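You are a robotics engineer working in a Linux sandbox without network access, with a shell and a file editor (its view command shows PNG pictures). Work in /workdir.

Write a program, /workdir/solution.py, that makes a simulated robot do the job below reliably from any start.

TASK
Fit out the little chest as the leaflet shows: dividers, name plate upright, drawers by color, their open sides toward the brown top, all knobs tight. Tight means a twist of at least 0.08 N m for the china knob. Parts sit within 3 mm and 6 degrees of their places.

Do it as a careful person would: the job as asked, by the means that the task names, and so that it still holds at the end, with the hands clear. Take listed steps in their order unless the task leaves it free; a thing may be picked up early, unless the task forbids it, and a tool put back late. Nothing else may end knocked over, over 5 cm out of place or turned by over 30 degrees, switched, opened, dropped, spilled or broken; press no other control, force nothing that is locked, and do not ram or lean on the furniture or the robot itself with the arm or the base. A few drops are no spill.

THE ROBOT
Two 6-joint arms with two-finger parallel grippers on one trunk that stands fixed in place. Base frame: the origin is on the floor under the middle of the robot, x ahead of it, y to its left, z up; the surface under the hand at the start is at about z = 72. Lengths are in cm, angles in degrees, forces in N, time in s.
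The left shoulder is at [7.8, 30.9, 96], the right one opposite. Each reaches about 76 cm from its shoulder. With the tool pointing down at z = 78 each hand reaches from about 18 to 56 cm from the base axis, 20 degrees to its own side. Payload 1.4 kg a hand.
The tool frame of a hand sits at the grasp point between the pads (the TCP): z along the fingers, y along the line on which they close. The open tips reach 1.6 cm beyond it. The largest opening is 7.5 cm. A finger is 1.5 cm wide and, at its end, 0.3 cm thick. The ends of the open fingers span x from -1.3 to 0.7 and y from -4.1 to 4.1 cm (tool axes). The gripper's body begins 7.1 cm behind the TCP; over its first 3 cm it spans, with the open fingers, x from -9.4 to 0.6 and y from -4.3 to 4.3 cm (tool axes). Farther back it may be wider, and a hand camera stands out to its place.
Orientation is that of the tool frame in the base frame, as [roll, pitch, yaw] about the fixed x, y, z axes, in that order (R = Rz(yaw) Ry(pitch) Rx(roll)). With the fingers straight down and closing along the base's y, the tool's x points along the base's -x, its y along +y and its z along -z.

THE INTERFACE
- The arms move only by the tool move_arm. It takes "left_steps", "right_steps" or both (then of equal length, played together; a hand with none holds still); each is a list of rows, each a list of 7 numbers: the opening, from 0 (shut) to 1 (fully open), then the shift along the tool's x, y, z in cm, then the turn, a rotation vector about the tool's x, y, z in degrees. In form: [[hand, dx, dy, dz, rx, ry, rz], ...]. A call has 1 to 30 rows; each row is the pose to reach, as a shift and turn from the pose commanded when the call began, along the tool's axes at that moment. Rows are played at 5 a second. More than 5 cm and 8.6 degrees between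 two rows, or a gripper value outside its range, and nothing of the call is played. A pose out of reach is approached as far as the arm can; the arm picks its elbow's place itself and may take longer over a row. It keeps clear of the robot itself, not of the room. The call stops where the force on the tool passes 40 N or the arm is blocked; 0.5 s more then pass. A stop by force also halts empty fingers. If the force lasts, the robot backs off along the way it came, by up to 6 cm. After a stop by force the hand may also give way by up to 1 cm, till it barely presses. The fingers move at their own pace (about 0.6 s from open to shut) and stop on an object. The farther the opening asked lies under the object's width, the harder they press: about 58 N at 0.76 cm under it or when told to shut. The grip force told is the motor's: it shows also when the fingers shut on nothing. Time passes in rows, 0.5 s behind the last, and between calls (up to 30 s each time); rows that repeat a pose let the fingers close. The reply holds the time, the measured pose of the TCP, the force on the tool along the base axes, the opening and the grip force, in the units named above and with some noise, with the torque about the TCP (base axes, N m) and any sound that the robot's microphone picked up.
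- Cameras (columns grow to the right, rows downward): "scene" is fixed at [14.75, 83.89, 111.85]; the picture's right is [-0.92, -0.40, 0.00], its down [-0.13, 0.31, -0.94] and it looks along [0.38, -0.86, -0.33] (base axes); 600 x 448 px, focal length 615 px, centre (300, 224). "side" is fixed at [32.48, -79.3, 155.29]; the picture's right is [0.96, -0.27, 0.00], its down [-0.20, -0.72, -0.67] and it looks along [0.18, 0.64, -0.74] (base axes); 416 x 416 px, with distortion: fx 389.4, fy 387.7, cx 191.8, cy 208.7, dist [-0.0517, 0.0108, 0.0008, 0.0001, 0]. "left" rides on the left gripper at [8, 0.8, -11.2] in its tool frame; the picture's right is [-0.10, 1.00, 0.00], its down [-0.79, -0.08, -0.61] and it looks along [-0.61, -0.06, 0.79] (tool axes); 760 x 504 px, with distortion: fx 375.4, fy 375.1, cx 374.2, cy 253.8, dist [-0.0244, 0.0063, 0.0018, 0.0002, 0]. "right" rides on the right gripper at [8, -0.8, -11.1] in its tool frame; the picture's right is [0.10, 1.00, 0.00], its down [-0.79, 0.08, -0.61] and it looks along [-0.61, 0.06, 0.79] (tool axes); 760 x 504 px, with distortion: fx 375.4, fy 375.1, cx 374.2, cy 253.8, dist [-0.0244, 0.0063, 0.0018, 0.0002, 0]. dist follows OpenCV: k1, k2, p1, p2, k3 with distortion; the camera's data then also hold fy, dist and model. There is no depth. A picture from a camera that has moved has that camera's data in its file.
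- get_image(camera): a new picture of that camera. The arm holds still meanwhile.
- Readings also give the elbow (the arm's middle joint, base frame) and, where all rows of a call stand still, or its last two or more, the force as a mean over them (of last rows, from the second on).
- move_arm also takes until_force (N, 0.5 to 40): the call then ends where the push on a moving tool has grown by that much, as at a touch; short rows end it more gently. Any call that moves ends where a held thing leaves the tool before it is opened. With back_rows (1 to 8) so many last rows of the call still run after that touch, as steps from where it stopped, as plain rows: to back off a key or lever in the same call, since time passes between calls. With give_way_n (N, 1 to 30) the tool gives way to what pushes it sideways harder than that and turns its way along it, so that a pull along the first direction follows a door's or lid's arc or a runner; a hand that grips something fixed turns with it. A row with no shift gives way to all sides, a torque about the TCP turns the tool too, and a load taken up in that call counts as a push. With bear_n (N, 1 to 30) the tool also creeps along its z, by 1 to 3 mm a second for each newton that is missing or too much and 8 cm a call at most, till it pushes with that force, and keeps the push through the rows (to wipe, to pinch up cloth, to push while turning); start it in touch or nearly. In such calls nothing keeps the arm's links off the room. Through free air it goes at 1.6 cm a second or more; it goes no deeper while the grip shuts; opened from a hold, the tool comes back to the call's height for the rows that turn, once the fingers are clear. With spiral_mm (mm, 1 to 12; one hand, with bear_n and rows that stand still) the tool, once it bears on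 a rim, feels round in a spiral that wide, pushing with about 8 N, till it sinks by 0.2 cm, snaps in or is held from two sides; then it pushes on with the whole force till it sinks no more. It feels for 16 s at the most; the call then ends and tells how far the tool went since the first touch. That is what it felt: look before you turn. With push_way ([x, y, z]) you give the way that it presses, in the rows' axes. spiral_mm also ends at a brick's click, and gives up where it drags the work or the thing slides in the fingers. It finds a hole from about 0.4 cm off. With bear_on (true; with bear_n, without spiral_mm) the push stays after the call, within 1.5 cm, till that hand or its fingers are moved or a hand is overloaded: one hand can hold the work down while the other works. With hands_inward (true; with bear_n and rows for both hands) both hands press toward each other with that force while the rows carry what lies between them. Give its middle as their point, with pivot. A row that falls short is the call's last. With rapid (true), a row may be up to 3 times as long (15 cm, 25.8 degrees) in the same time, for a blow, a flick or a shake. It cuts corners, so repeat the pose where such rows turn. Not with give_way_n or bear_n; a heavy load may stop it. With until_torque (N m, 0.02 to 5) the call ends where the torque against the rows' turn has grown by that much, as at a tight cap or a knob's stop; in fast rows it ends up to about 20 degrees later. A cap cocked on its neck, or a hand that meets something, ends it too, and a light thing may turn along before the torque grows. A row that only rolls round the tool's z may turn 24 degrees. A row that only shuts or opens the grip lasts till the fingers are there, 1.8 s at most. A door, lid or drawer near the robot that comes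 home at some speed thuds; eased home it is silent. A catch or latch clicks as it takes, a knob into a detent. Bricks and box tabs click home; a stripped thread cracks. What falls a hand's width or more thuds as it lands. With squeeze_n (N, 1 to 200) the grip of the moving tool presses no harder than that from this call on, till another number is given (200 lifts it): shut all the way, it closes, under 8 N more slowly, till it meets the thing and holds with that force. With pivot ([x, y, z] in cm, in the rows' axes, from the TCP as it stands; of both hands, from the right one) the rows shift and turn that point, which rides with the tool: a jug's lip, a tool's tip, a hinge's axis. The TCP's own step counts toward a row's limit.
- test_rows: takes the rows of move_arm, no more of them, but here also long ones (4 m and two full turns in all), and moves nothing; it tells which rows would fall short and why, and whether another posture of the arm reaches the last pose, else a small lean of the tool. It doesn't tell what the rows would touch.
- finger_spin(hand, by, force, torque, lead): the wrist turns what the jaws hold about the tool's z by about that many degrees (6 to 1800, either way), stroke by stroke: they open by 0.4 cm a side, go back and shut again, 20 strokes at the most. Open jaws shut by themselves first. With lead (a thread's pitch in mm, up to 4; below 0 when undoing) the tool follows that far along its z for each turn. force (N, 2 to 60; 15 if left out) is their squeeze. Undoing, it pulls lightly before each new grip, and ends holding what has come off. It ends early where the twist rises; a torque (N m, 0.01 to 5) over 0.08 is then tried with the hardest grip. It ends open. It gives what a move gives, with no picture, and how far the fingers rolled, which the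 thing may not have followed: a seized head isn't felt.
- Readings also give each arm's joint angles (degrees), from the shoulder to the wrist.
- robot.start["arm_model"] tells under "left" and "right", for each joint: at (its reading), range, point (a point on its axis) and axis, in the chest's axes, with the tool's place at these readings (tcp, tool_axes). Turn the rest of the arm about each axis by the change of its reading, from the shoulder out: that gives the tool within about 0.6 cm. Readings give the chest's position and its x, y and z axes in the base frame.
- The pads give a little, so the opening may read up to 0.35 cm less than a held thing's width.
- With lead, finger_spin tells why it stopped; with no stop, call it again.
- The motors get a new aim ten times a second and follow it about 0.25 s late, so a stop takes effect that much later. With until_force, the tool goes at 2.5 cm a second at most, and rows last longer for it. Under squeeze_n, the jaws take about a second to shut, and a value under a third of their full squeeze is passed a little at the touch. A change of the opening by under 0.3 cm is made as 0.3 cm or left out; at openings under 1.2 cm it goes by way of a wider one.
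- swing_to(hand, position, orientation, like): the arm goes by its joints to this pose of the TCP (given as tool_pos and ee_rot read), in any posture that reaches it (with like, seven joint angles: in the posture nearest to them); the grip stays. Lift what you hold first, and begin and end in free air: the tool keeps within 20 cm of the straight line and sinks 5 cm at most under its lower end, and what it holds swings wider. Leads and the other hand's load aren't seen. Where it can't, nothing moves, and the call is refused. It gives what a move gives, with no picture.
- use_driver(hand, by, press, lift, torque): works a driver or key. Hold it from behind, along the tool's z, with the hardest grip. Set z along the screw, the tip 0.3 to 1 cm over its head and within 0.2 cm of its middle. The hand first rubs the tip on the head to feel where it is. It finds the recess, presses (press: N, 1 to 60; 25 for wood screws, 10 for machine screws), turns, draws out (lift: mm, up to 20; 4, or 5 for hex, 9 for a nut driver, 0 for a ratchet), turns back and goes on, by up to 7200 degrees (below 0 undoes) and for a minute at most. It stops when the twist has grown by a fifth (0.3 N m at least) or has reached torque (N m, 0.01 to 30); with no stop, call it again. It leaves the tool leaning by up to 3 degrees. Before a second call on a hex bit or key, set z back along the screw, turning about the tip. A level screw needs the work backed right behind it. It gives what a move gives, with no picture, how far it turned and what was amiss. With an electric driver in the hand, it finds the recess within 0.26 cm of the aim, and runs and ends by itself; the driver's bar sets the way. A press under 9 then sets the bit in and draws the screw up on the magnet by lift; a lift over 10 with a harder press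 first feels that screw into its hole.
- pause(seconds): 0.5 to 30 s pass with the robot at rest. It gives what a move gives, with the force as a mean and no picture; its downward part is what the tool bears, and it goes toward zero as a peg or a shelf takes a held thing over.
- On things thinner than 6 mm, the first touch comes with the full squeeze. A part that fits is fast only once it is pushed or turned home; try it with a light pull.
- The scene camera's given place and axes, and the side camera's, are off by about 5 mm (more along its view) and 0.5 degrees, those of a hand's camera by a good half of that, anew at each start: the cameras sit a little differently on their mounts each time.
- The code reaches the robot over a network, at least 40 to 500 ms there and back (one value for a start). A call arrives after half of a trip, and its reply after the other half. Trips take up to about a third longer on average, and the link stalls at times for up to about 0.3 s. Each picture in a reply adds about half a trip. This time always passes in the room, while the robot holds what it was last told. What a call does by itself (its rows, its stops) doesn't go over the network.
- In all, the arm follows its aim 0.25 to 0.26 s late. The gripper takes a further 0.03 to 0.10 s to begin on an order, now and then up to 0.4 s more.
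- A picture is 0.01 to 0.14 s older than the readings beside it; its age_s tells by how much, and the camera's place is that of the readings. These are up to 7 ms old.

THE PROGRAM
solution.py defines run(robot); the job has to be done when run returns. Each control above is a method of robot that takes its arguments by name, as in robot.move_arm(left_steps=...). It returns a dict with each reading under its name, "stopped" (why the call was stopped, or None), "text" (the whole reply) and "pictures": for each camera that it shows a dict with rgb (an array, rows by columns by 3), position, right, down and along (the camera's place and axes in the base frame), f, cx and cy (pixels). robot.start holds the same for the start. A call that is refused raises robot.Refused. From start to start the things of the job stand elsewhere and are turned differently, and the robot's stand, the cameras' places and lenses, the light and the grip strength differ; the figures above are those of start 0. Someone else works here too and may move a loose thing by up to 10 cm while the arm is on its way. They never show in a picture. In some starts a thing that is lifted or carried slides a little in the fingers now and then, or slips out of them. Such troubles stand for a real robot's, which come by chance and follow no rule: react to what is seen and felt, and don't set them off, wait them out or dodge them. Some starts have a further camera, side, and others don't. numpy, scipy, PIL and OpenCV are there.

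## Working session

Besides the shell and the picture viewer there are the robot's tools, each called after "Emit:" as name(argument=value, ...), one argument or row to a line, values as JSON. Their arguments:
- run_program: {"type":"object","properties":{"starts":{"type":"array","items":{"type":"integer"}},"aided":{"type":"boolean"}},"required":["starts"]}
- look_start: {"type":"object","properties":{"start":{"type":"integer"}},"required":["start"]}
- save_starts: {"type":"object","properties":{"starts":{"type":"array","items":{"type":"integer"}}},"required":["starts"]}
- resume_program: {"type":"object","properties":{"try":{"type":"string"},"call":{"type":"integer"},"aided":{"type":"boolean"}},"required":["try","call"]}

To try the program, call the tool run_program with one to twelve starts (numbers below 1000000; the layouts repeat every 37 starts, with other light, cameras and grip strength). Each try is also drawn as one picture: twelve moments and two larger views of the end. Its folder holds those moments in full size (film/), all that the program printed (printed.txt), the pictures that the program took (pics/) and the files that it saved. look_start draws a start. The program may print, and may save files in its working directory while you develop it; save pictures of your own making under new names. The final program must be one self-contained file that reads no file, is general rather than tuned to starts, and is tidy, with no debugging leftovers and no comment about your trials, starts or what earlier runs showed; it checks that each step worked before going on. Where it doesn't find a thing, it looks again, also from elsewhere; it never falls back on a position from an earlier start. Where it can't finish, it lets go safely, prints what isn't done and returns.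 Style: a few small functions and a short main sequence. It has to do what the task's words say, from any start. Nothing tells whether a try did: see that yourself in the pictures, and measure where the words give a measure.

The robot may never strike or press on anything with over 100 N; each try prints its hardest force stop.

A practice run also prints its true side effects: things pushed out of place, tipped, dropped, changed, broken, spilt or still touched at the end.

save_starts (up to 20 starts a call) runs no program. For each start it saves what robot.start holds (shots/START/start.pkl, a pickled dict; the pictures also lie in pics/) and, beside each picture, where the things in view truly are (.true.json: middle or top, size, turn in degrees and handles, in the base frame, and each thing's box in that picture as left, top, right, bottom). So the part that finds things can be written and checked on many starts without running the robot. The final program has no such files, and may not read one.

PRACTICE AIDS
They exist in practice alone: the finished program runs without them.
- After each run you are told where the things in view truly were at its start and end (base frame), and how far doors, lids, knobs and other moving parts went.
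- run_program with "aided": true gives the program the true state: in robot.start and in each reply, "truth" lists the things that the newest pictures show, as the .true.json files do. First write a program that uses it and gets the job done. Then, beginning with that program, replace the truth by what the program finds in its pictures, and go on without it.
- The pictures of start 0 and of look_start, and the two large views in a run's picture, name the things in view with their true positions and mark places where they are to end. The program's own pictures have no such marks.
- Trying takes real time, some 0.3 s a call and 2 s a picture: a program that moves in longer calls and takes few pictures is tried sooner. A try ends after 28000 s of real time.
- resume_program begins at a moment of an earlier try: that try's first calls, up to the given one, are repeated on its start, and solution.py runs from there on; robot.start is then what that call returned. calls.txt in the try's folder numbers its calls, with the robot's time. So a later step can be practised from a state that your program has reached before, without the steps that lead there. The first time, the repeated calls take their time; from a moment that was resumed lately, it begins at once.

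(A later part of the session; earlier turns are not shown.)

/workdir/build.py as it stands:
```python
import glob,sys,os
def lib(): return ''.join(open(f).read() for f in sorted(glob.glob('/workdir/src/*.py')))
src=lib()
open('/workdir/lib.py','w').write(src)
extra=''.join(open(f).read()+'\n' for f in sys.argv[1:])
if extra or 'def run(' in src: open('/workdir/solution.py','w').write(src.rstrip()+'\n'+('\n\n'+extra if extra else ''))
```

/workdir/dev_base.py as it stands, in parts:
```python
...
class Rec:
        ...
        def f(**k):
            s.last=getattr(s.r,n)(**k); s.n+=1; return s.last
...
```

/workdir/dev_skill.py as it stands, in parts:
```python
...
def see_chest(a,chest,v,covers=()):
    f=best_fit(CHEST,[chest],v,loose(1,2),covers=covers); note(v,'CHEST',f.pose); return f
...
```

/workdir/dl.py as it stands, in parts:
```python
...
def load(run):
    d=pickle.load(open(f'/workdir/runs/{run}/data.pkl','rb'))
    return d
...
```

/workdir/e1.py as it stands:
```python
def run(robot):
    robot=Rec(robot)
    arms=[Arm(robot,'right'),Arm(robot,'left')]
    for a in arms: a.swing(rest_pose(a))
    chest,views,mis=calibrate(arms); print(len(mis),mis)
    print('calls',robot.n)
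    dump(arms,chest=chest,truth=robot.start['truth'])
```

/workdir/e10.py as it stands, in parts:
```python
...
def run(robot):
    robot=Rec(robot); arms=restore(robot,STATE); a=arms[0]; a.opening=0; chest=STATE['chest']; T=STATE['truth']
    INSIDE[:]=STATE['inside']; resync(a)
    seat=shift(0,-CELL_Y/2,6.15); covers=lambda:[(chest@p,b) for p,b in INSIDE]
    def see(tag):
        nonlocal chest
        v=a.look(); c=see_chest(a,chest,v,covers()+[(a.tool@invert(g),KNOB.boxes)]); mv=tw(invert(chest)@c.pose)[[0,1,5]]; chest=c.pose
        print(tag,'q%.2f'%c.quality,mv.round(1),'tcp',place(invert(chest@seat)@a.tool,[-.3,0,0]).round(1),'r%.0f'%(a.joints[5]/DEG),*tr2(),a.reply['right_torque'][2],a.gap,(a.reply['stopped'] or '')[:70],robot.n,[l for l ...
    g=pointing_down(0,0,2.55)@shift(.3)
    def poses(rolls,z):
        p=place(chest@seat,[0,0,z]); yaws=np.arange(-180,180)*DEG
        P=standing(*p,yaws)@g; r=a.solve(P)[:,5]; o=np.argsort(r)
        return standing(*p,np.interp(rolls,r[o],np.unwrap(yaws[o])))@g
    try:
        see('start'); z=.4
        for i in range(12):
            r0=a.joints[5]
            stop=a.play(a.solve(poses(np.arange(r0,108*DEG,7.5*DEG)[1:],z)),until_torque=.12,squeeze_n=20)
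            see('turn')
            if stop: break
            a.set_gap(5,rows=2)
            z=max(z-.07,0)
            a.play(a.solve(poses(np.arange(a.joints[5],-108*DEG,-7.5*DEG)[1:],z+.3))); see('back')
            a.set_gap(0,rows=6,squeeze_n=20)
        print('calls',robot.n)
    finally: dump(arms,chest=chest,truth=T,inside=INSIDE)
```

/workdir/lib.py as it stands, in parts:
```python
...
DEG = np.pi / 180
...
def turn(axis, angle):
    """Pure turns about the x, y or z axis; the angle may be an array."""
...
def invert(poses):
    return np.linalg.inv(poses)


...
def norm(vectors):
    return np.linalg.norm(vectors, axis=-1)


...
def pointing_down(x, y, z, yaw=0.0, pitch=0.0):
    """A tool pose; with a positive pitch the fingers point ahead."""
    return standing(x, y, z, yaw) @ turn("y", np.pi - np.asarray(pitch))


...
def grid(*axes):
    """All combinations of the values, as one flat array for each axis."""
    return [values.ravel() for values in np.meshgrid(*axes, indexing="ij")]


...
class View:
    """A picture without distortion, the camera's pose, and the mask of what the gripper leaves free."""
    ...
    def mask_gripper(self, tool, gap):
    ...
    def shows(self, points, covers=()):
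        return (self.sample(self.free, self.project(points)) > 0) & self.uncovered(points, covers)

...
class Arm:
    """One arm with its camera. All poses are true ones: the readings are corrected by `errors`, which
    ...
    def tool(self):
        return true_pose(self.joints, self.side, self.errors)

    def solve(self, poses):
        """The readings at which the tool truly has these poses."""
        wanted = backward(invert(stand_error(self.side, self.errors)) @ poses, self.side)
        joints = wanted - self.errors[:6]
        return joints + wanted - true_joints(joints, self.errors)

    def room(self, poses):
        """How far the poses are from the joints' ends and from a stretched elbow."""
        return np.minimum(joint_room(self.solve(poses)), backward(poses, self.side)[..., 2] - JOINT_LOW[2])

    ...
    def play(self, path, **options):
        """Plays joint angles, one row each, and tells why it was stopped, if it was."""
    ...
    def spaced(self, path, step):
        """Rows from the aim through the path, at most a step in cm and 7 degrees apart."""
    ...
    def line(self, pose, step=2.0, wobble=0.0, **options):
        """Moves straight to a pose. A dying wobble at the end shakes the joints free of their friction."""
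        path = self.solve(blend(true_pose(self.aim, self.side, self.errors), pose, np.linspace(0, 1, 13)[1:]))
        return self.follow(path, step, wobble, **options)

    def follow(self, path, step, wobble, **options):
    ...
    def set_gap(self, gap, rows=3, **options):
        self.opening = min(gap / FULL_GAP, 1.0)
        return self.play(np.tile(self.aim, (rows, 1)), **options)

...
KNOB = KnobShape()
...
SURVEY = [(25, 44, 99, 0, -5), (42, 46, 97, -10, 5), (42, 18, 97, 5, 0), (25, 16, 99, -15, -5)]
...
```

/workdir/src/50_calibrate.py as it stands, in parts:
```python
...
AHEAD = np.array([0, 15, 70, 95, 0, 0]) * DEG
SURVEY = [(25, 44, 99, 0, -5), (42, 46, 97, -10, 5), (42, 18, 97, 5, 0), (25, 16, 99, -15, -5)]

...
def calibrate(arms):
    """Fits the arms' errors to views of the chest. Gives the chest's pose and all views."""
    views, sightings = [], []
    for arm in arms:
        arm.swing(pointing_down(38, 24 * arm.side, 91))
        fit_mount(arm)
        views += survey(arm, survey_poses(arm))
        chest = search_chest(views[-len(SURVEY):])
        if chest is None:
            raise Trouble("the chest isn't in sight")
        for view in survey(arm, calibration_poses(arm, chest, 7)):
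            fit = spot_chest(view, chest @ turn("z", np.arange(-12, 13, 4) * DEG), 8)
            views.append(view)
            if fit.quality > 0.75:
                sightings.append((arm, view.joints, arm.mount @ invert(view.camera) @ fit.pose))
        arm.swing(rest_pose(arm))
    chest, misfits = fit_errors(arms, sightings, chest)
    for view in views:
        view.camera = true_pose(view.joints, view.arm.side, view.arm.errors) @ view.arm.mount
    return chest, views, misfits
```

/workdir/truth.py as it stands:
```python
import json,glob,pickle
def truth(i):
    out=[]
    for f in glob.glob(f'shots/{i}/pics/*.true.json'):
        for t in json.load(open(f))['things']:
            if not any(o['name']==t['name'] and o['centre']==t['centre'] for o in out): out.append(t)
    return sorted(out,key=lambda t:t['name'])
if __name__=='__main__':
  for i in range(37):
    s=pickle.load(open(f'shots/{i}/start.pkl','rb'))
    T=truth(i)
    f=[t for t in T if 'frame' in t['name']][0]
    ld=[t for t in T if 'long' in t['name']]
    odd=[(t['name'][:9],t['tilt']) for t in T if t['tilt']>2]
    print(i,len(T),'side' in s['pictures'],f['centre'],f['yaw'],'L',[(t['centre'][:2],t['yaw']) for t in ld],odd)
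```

Emit:
resume_program(
  try="025_start26",
  call=310,
  aided=true,
)

```text
start 26: the program ran to its end; ended at 827 s after 93 calls; force stops 0; side effects: cc knob1 is still touched; cc teal is still touched; picture: runs/026_start26/film.png
truly, at the start (base frame, cm): little chest frame middle [33.4, 7.1, 74.9], turned 6.0 degrees; long divider middle [47.7, -21.5, 75.1], turned -90.0 degrees; short divider middle [38.0, -25.0, 75.1], turned 0.0 degrees; short divider middle [38.0, -30.3, 75.1], turned 0.0 degrees; name plate middle [22.0, -36.2, 72.5], turned -160.0 degrees; red mini drawer middle [32.5, 35.0, 76.0], turned -92.0 degrees; yellow mini drawer middle [43.5, 42.3, 76.0], turned -152.0 degrees; green mini drawer middle [19.2, 43.1, 76.0], turned 152.0 degrees; pink mini drawer middle [37.9, 23.9, 75.1], turned 124.0 degrees; teal mini drawer middle [32.7, 43.2, 76.0], turned -71.0 degrees; grey mini drawer middle [28.6, 23.4, 75.1], turned -115.0 degrees; china knob middle [39.8, -7.3, 73.2], turned -22.0 degrees; china knob middle [41.5, -18.8, 74.1], turned 0.0 degrees; china knob middle [32.6, -5.2, 73.2], turned -15.0 degrees; china knob middle [34.5, -18.8, 74.1], turned 0.0 degrees; china knob middle [23.7, -4.0, 73.1], turned 56.0 degrees
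truly, at the end (base frame, cm): little chest frame middle [33.7, 7.4, 74.9], turned -8.0 degrees; long divider middle [33.6, 6.7, 74.8], turned -8.0 degrees; short divider middle [36.6, 6.2, 74.8], turned 82.0 degrees; short divider middle [30.7, 7.1, 74.8], turned 81.0 degrees; name plate middle [22.0, -36.2, 72.5], turned -160.0 degrees; red mini drawer middle [26.6, 35.8, 75.3], turned -90.0 degrees; yellow mini drawer middle [34.1, 9.2, 76.0], turned -8.0 degrees; green mini drawer middle [19.2, 43.1, 76.0], turned 152.0 degrees; pink mini drawer middle [27.4, 5.0, 76.0], turned -9.0 degrees; teal mini drawer middle [33.3, 4.1, 76.0], turned -6.0 degrees; grey mini drawer middle [28.6, 23.4, 75.1], turned -115.0 degrees; china knob middle [39.8, -7.3, 73.2], turned -22.0 degrees; china knob middle [33.3, 4.1, 79.4], turned -11.0 degrees; china knob middle [32.6, -5.2, 73.2], turned -15.0 degrees; china knob middle [34.7, -18.7, 74.1], turned -1.0 degrees; china knob middle [23.7, -4.0, 73.1], turned 56.0 degrees
-0.3  3.3] r107 0.7 -92.0 1 [33.5, 4.0, 76.0] 1 5.0 0.05 2.17  6 []
back q0.81 [-0.1  0.   0.2] tcp [ 0.1 -0.3  2.6] r-103 0.7 -92.0 1 [33.5, 4.0, 76.0] 1 5.0 -0.06 4.98  10 []
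turn q0.87 [ 0.2 -0.3 -0.4] tcp [-0.1  0.3  2.5] r106 0.6 48.0 2 [33.6, 3.9, 76.1] 2 5.0 0.05 2.19  14 []
back q0.83 [-0.2  0.3  0.3] tcp [ 0.1 -0.6  2.5] r-103 0.6 49.0 1 [33.6, 3.9, 76.0] 1 5.0 -0.08 5.0  18 []
turn q0.87 [ 0.2 -0.3 -0.4] tcp [-0.   0.4  2.4] r106 0.5 -170.0 2 [33.6, 3.8, 76.1] 2 5.0 0.09 2.17  22 []
back q0.83 [-0.2  0.2  0.3] tcp [ 0.1 -0.4  2.3] r-104 0.5 -170.0 1 [33.6, 3.8, 76.0] 1 5.0 -0.03 4.98  26 []
turn q0.89 [ 0.2 -0.2 -0.3] tcp [0.  0.3 2.4] r106 0.5 -28.0 2 [33.6, 3.8, 76.1] 2 5.0 0.1 2.19  30 []
back q0.81 [-0.2  0.2  0.3] tcp [ 0.1 -0.5  2.3] r-104 0.5 -28.0 1 [33.6, 3.8, 76.0] 1 5.0 -0.03 5.0  34 []
turn q0.87 [ 0.2 -0.2 -0.3] tcp [0.  0.5 2.4] r105 0.4 114.0 3 [33.6, 3.8, 76.1] 3 5.0 0.07 2.19  38 []
back q0.81 [-0.1  0.2  0.2] tcp [-0.  -0.4  2.2] r-105 0.4 114.0 1 [33.6, 3.9, 76.0] 1 5.0 -0.07 5.0  42 []
turn q0.85 [ 0.1 -0.2 -0.3] tcp [-0.   0.2  2.2] r105 0.4 -105.0 2 [33.5, 3.8, 76.0] 2 5.0 0.08 2.19  46 []
back q0.81 [0.1 0.1 0.3] tcp [-0.2 -0.5  2.1] r-105 0.4 -105.0 1 [33.5, 3.8, 76.0] 1 5.0 -0.06 4.98  50 []
turn q0.88 [-0.  -0.2 -0.7] tcp [0.  0.5 2.3] r104 0.3 36.0 3 [33.6, 3.7, 76.1] 3 5.0 0.04 2.19  54 []
back q0.81 [-0.3  0.2  0.4] tcp [ 0.2 -0.4  2.3] r-106 0.3 36.0 1 [33.6, 3.7, 76.0] 1 5.0 -0.04 5.0  58 []
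turn q0.85 [ 0.2 -0.2 -0.3] tcp [0.  0.4 2.2] r104 0.3 177.0 3 [33.5, 3.7, 76.1] 3 5.0 0.05 2.19  62 []
back q0.80 [-0.2  0.2  0.2] tcp [ 0.1 -0.6  2.3] r-106 0.2 177.0 1 [33.5, 3.7, 76.0] 1 5.0 -0.07 4.98  66 []
turn q0.87 [ 0.2 -0.3 -0.3] tcp [-0.1  0.4  2.2] r103 0.1 -41.0 2 [33.4, 3.6, 76.1] 2 5.0 0.08 2.2  70 []
back q0.80 [-0.2  0.2  0.2] tcp [ 0.1 -0.4  2.2] r-107 0.2 -41.0 1 [33.5, 3.6, 76.0] 1 5.0 -0.04 5.0  74 []
turn q0.85 [ 0.2 -0.3 -0.3] tcp [-0.   0.4  2.3] r103 0.1 100.0 2 [33.5, 3.6, 76.1] 2 5.0 0.08 2.2  78 []
back q0.81 [-0.2  0.3  0.3] tcp [ 0.2 -0.5  2.3] r-107 0.1 100.0 1 [33.5, 3.6, 76.0] 1 5.0 -0.05 5.0  82 []
turn q0.13 [ 0.9 -0.1 -3.8] tcp [-1.2  0.8  4.1] r101 0.1 -16.0 1 [33.2, 4.2, 76.5] 1 -8.0 0.27 2.2  86 []
back q0.39 [-0.2 -0.1 -8.8] tcp [ 0.4 -0.   3. ] r-101 0.1 -13.0 0 [33.4, 4.1, 76.0] 0 -8.0 -0.09 5.0  90 []
turn q0.70 [-0.1  0.5 -0.6] tcp [ 0.4 -0.3  1.9] r-93 0.1 -11.0 0 [33.3, 4.1, 76.0] 0 -8.0 -0.1 2.17 stopped in row 3 (right hand): the torque grew by the amount asked; th 93 []
calls 93
```

```bash
cd /workdir && python - <<'EOF'
s=open('e10.py').read()
i=s.index("    try:\n"); j=s.index("        print('calls'")
s=s[:i]+'''    try:
        a.opening=5/7.5; see('start'); z=0
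        for sq,ut in ((10,.1),(10,None),(14,.1),(14,None),(20,.15),(30,.15),(200,.3),(200,None)):
            a.set_gap(0,rows=6,squeeze_n=sq); r0=a.joints[5]
            rows=a.solve(poses(np.arange(r0,r0+(130 if sq==10 and ut else 30)*DEG,7.5*DEG)[1:],z-(1.5 if sq==200 and not ut else 0)))
            a.play(rows,**({'until_torque':ut} if ut else {})); print(sq,ut,'rolled %.0f'%((a.joints[5]-r0)/DEG),a.reply['right_grip_force'],a.reply['right_force'],[l for l in a.reply['text'].split('\\n') if not l.startswith(('left','right','chest','time'))])
            see('turn')
            a.set_gap(5,rows=2)
            a.play(a.solve(poses(np.arange(a.joints[5],-60*DEG,-7.5*DEG)[1:],z+.5))) if a.joints[5]>-40*DEG else 0
'''+s[j:]
open('e11.py','w').write(s)
EOF
python build.py dev_base.py state.py dev_skill.py dev_skill2.py e11.py
```

```text
(no output)
```

Emit:
resume_program(
  try="026_start26",
  call=392,
  aided=true,
)

```text
start 26: the program crashed; ended at 823 s after 14 calls; force stops 0; side effects: none; picture: runs/027_start26/film.png
truly, at the start (base frame, cm): little chest frame middle [33.4, 7.1, 74.9], turned 6.0 degrees; long divider middle [47.7, -21.5, 75.1], turned -90.0 degrees; short divider middle [38.0, -25.0, 75.1], turned 0.0 degrees; short divider middle [38.0, -30.3, 75.1], turned 0.0 degrees; name plate middle [22.0, -36.2, 72.5], turned -160.0 degrees; red mini drawer middle [32.5, 35.0, 76.0], turned -92.0 degrees; yellow mini drawer middle [43.5, 42.3, 76.0], turned -152.0 degrees; green mini drawer middle [19.2, 43.1, 76.0], turned 152.0 degrees; pink mini drawer middle [37.9, 23.9, 75.1], turned 124.0 degrees; teal mini drawer middle [32.7, 43.2, 76.0], turned -71.0 degrees; grey mini drawer middle [28.6, 23.4,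 75.1], turned -115.0 degrees; china knob middle [39.8, -7.3, 73.2], turned -22.0 degrees; china knob middle [41.5, -18.8, 74.1], turned 0.0 degrees; china knob middle [32.6, -5.2, 73.2], turned -15.0 degrees; china knob middle [34.5, -18.8, 74.1], turned 0.0 degrees; china knob middle [23.7, -4.0, 73.1], turned 56.0 degrees
truly, at the end (base frame, cm): little chest frame middle [33.0, 7.5, 74.9], turned -1.0 degrees; long divider middle [33.0, 6.8, 74.8], turned -1.0 degrees; short divider middle [36.0, 6.7, 74.8], turned 89.0 degrees; short divider middle [30.0, 6.8, 74.8], turned 89.0 degrees; name plate middle [22.0, -36.2, 72.5], turned -160.0 degrees; red mini drawer middle [26.6, 35.8, 75.3], turned -90.0 degrees; yellow mini drawer middle [33.1, 9.3, 76.0], turned -1.0 degrees; green mini drawer middle [19.2, 43.1, 76.0], turned 152.0 degrees; pink mini drawer middle [27.1, 4.3, 76.0], turned -1.0 degrees; teal mini drawer middle [32.9, 4.3, 76.0], turned -2.0 degrees; grey mini drawer middle [28.6, 23.4, 75.1], turned -115.0 degrees; china knob middle [39.8, -7.3, 73.2], turned -22.0 degrees; china knob middle [32.9, 4.3, 79.4], turned -7.0 degrees; china knob middle [32.6, -5.2, 73.2], turned -15.0 degrees; china knob middle [34.7, -18.7, 74.1], turned -1.0 degrees; china knob middle [23.7, -4.0, 73.1], turned 56.0 degrees
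start q0.78 [-0.2 -0.2 -0.8] tcp [ 0.1 -0.5  2.3] r-107 0.1 100.0 1 [33.5, 3.6, 76.0] 1 5.0 -0.05 5.0  4 []
10 0.1 rolled 104 8.8 [1.0, 0.7, -0.3] ['stopped in row 15 (right hand): the torque grew by the amount asked; the commanded pose is now the measured one']
turn q0.89 [ 0.  -0.1 -0. ] tcp [-0.2 -0.1  2.9] r-3 0.1 4.0 2 [33.5, 3.5, 76.7] 2 5.0 -0.02 2.22 stopped in row 15 (right hand): the torque grew by the amount asked; t 7 []
10 None rolled 21 10.7 [-5.8, -7.2, -0.2] []
turn q0.38 [ 0.1  0.7 -0.9] tcp [-0.2  0.8  3.4] r-35 0.1 -8.0 0 [32.9, 4.2, 76.1] 0 -1.0 0.16 2.22  12 []
Traceback (most recent call last):
  File "solution.py", line 919, in run
    a.play(a.solve(poses(np.arange(a.joints[5],-60*DEG,-7.5*DEG)[1:],z+.5))) if a.joints[5]>-40*DEG else 0
    ~~~~~~^^^^^^^^^^^^^^^^^^^^^^^^^^^^^^^^^^^^^^^^^^^^^^^^^^^^^^^^^^^^^^^^^^
  File "solution.py", line 468, in play
    self.take_reply(self.robot.move_arm(**{self.name + "_steps": self.rows(part)}, **options))
                    ~~~~~~~~~~~~~~~~~~~^^^^^^^^^^^^^^^^^^^^^^^^^^^^^^^^^^^^^^^^^^^^^^^^^^^^^^
  File "solution.py", line 764, in f
    s.last=getattr(s.r,n)(**k); s.n+=1; return s.last
           ~~~~~~~~~~~~~~^^^^^
Refused: row 1 steps farther than a row can; nothing moved
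```

```bash
cd /workdir && python - <<'EOF'
s=open('e10.py').read()
i=s.index("    try:\n"); j=s.index("        print('calls'")
s=s[:i]+'''    try:
        a.opening=5/7.5; see('start')
        for sq,ut,z,ang in ((15,.1,-.4,130),(10,None,-1,30),(15,.15,-1,40),(25,.2,-1,40),(25,None,-1,30),(200,.3,-1,40),(200,.5,-2,40),(200,None,-3,40)):
            a.set_gap(0,rows=6,squeeze_n=sq); r0=a.joints[5]; t0=a.reply['right_torque'][2]
            rows=a.spaced(a.solve(poses(np.arange(r0,r0+ang*DEG,5*DEG),z)),1)
            a.play(rows,**({'until_torque':ut} if ut else {})); print(sq,ut,'rolled %.0f'%((a.joints[5]-r0)/DEG),t0,a.reply['right_force'],[l[:50] for l in a.reply['text'].split('\\n') if not l.startswith(('left','right','chest','time','stopped'))])
            see('turn')
            a.line(poses(a.joints[5],0.2)); a.set_gap(5,rows=2)
            a.follow(a.solve(poses(np.linspace(a.joints[5],-40*DEG,9),.3)),1,0)
'''+s[j:]
s=s.replace("c=see_chest(a,chest,v,covers()+[(a.tool@invert(g),KNOB.boxes)])","c=max((see_chest(a,chest@seat@turn('z',t*DEG)@invert(seat),v,covers()+[(a.tool@invert(g),KNOB.boxes)]) for t in (0,-5,-10,-15)),key=lambda f:f.quality)").replace("[:70]","[:20]")
open('e11.py','w').write(s)
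EOF
python build.py dev_base.py state.py dev_skill.py dev_skill2.py e11.py
```

```text
(no output)
```

Emit:
resume_program(
  try="026_start26",
  call=392,
  aided=true,
)

```text
start 26: the program ran to its end; ended at 893 s after 52 calls; force stops 0; side effects: cc pink is still touched; cc teal is still touched; picture: runs/028_start26/film.png
truly, at the start (base frame, cm): little chest frame middle [33.4, 7.1, 74.9], turned 6.0 degrees; long divider middle [47.7, -21.5, 75.1], turned -90.0 degrees; short divider middle [38.0, -25.0, 75.1], turned 0.0 degrees; short divider middle [38.0, -30.3, 75.1], turned 0.0 degrees; name plate middle [22.0, -36.2, 72.5], turned -160.0 degrees; red mini drawer middle [32.5, 35.0, 76.0], turned -92.0 degrees; yellow mini drawer middle [43.5, 42.3, 76.0], turned -152.0 degrees; green mini drawer middle [19.2, 43.1, 76.0], turned 152.0 degrees; pink mini drawer middle [37.9, 23.9, 75.1], turned 124.0 degrees; teal mini drawer middle [32.7, 43.2, 76.0], turned -71.0 degrees; grey mini drawer middle [28.6, 23.4, 75.1], turned -115.0 degrees; china knob middle [39.8, -7.3, 73.2], turned -22.0 degrees; china knob middle [41.5, -18.8, 74.1], turned 0.0 degrees; china knob middle [32.6, -5.2, 73.2], turned -15.0 degrees; china knob middle [34.5, -18.8, 74.1], turned 0.0 degrees; china knob middle [23.7, -4.0, 73.1], turned 56.0 degrees
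truly, at the end (base frame, cm): little chest frame middle [34.7, 6.7, 74.9], turned -32.0 degrees; long divider middle [34.4, 6.1, 74.8], turned -32.0 degrees; short divider middle [36.9, 4.5, 74.8], turned 58.0 degrees; short divider middle [31.8, 7.7, 74.8], turned 58.0 degrees; name plate middle [22.0, -36.2, 72.5], turned -160.0 degrees; red mini drawer middle [26.6, 35.8, 75.3], turned -90.0 degrees; yellow mini drawer middle [35.7, 8.3, 76.0], turned -32.0 degrees; green mini drawer middle [19.2, 43.1, 76.0], turned 152.0 degrees; pink mini drawer middle [28.0, 7.1, 76.0], turned -33.0 degrees; teal mini drawer middle [33.1, 3.8, 76.0], turned -32.0 degrees; grey mini drawer middle [28.6, 23.4, 75.1], turned -115.0 degrees; china knob middle [39.8, -7.3, 73.2], turned -22.0 degrees; china knob middle [33.1, 3.9, 79.4], turned -37.0 degrees; china knob middle [32.6, -5.2, 73.2], turned -15.0 degrees; china knob middle [34.7, -18.7, 74.1], turned -1.0 degrees; china knob middle [23.7, -4.0, 73.1], turned 56.0 degrees
start q0.77 [ 0.  -0.3 -0.6] tcp [-0.2 -0.5  2.2] r-107 0.1 100.0 1 [33.5, 3.6, 76.0] 1 5.0 -0.01 5.0  4 []
15 0.1 rolled 101 0.02 [-1.0, -0.7, -0.2] []
turn q0.89 [-0.2 -0.  -0.2] tcp [-0.2 -0.2  2.5] r-6 0.1 6.0 1 [33.5, 3.5, 76.3] 1 5.0 0.04 2.2 stopped in row 17 (r 7 []
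10 None rolled 23 0.02 [-3.0, -3.3, 1.1] []
turn q0.93 [ 0.1  0.  -0.4] tcp [-0.1 -0.2  2.2] r-16 0.1 -3.0 0 [33.5, 3.6, 76.0] 0 5.0 0.17 2.22  13 []
15 0.15 rolled 19 0.04 [1.3, 2.1, 0.4] []
turn q0.94 [-0.1  0.   0.3] tcp [-0.2 -0.7  2.2] r-21 0.1 1.0 0 [33.5, 3.5, 76.0] 0 5.0 -0.09 2.19 stopped in row 6 (ri 19 []
25 0.2 rolled 7 -0.07 [3.1, 5.7, 0.6] []
turn q0.91 [-0.   0.1 -0.4] tcp [-0.1 -0.7  2.2] r-32 0.1 -1.0 1 [33.4, 3.5, 76.0] 1 4.0 -0.05 2.17 stopped in row 4 (ri 25 []
25 None rolled 23 -0.01 [-2.9, -3.6, 2.4] []
turn q0.93 [ 0.   0.1 -2.3] tcp [-0.1 -0.1  2.3] r-17 0.1 -5.0 0 [33.2, 3.8, 76.0] 0 2.0 0.37 2.19  31 []
200 0.3 rolled 5 -0.01 [3.2, 6.0, 1.6] []
turn q0.88 [ 0.   0.3 -6.3] tcp [ 0.1 -0.4  2.2] r-35 0.1 -8.0 1 [33.1, 4.1, 76.0] 1 -4.0 -0.08 2.17 stopped in row 4 (ri 37 []
200 0.5 rolled 31 0.01 [-3.6, -4.1, 5.4] []
turn q0.27 [  1.6   1.9 -24.7] tcp [ 0.8 -1.3  3.9] r-9 0.1 -40.0 0 [32.9, 4.2, 76.0] 0 -32.0 0.56 2.15  43 []
200 None rolled 34 -0.05 [1.2, 1.2, 12.4] []
turn q0.42 [-0.  -1.  -3.4] tcp [0.5 1.1 2.7] r-6 0.1 -37.0 1 [33.0, 3.9, 76.0] 1 -32.0 0.08 0.0  49 []
calls 52
```

```bash
cd /workdir && cat > cov.py <<'EOF'
from lib import *
import pickle,sys
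from truth import truth
np.set_printoptions(precision=2,suppress=True,linewidth=200)
S=pickle.load(open('shots/0/start.pkl','rb'))
class R: start=S
arms=[Arm(R,'right'),Arm(R,'left')]
def views(SV):
    out=[]
    for a in arms:
        for x,y,z,yaw,pitch in SV:
            t=pointing_down(x,y*a.side,z,yaw*a.side*DEG,pitch*DEG)
            if a.side<0: print(round(a.room(t)/DEG),end=' ')
            v=View(S['pictures'][a.name],t@a.mount); v.mask_gripper(t,0); out.append(v)
    print(); return out
T=[(i,t) for i in range(37) for t in truth(i)]
P=np.array([t['centre'] for i,t in T]); print(P.min(0),P.max(0))
def cov(SV):
    V=views(SV)
    seen=np.array([np.all([v.shows(P+d) for d in ([3,0,0],[-3,0,0],[0,3,0],[0,-3,0],[0,0,0])],0)&(norm(P-v.eye)<55) for v in V])
    print(np.bincount(seen.sum(0)))
    x,y=grid(np.arange(78,10,-4),np.arange(68,-62,-4)); G=np.c_[x,y,0*x+74]
    s=np.array([np.all([v.shows(G+d) for d in ([3,0,0],[-3,0,0],[0,3,0],[0,-3,0],[0,0,0])],0)&(norm(G-v.eye)<55) for v in V]).sum(0).reshape(17,-1)
    for xx,r in zip(np.arange(78,10,-4),s): print(xx,''.join(str(min(k,9)) for k in r))
cov(SURVEY)
cov([(20,50,99,10,-15),(32,50,99,10,-5),(46,46,96,0,8),(48,22,96,0,10),(34,24,99,0,-5),(22,20,99,0,-15),(36,4,98,-15,0)])
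EOF
python cov.py
```

```text
[ 19.2 -52.8  72.5] [69.5 59.  76. ]
7 9 5 6 
[  4  95 151 226 115   1]
78 000000000000000000000000000000000
74 011110000000000000000000000000111
70 111110011100000022200000011100111
66 111110111111100122210011111110111
62 111112111221111222221111221112111
58 111122112233122222222213322112211
54 122122223333123222223213333222212
50 222222333344433322233244333332122
46 112222333344433322243344433332222
42 111111333444434332334344443331111
38 111111112333332112112333332111111
34 111111122222232322232332222211111
30 111111122222333322233332222211111
26 111111111222333222223332221111111
22 001111111111332222223331111111111
18 000000000000221222221210000000000
14 000000000000011112111000000000000
0 1 10 14 4 0 -2 
[  0  10  66 126 226 143  21]
78 001100011100000110110000011100011
74 111101111221000122210001221111011
70 111121112221102222222011221111211
66 111211112222223322233222222111221
62 111121233333234332334323333321211
58 211123334443434434354343444333211
54 221123344545444444543445454433211
50 221222233555544554554455533322222
46 111111233464443442443444643321111
42 111122334554444556554444454332121
38 211133334544435566655444454333311
34 221133344554433566653344554433311
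30 222122333355344544544445533332212
26 211111222223242222222423222221111
22 111112222222232222222322222222111
18 111112222222212222222222222222111
14 111111111222212222222122221111111
```

```bash
cd /workdir && python - <<'EOF'
s=open('cov.py').read()
s=s[:s.index('cov(SURVEY)')]+"cov([(22,50,97,10,-12),(33,50,97,10,-4),(46,46,96,0,10),(48,22,96,0,10),(34,24,97,0,-5),(23,18,97,0,-12),(36,5,97,-15,2)])\n"
open('cov.py','w').write(s)
s=open('src/50_calibrate.py').read()
s=s.replace("SURVEY = [(25, 44, 99, 0, -5), (42, 46, 97, -10, 5), (42, 18, 97, 5, 0), (25, 16, 99, -15, -5)]",
"SURVEY = [(22, 50, 97, 10, -12), (33, 50, 97, 10, -4), (46, 46, 96, 0, 10), (48, 22, 96, 0, 10),\n          (36, 5, 97, -15, 2), (23, 18, 97, 0, -12), (34, 24, 97, 0, -5)]")
s=s.replace("views[-len(SURVEY):])","views[-4:])")
open('src/50_calibrate.py','w').write(s)
EOF
python cov.py | head -3; python build.py dev_base.py e1.py
```

```text
[ 19.2 -52.8  72.5] [69.5 59.  76. ]
6 6 13 14 8 7 5 
[  1  14  62  93 213 180  29]
```

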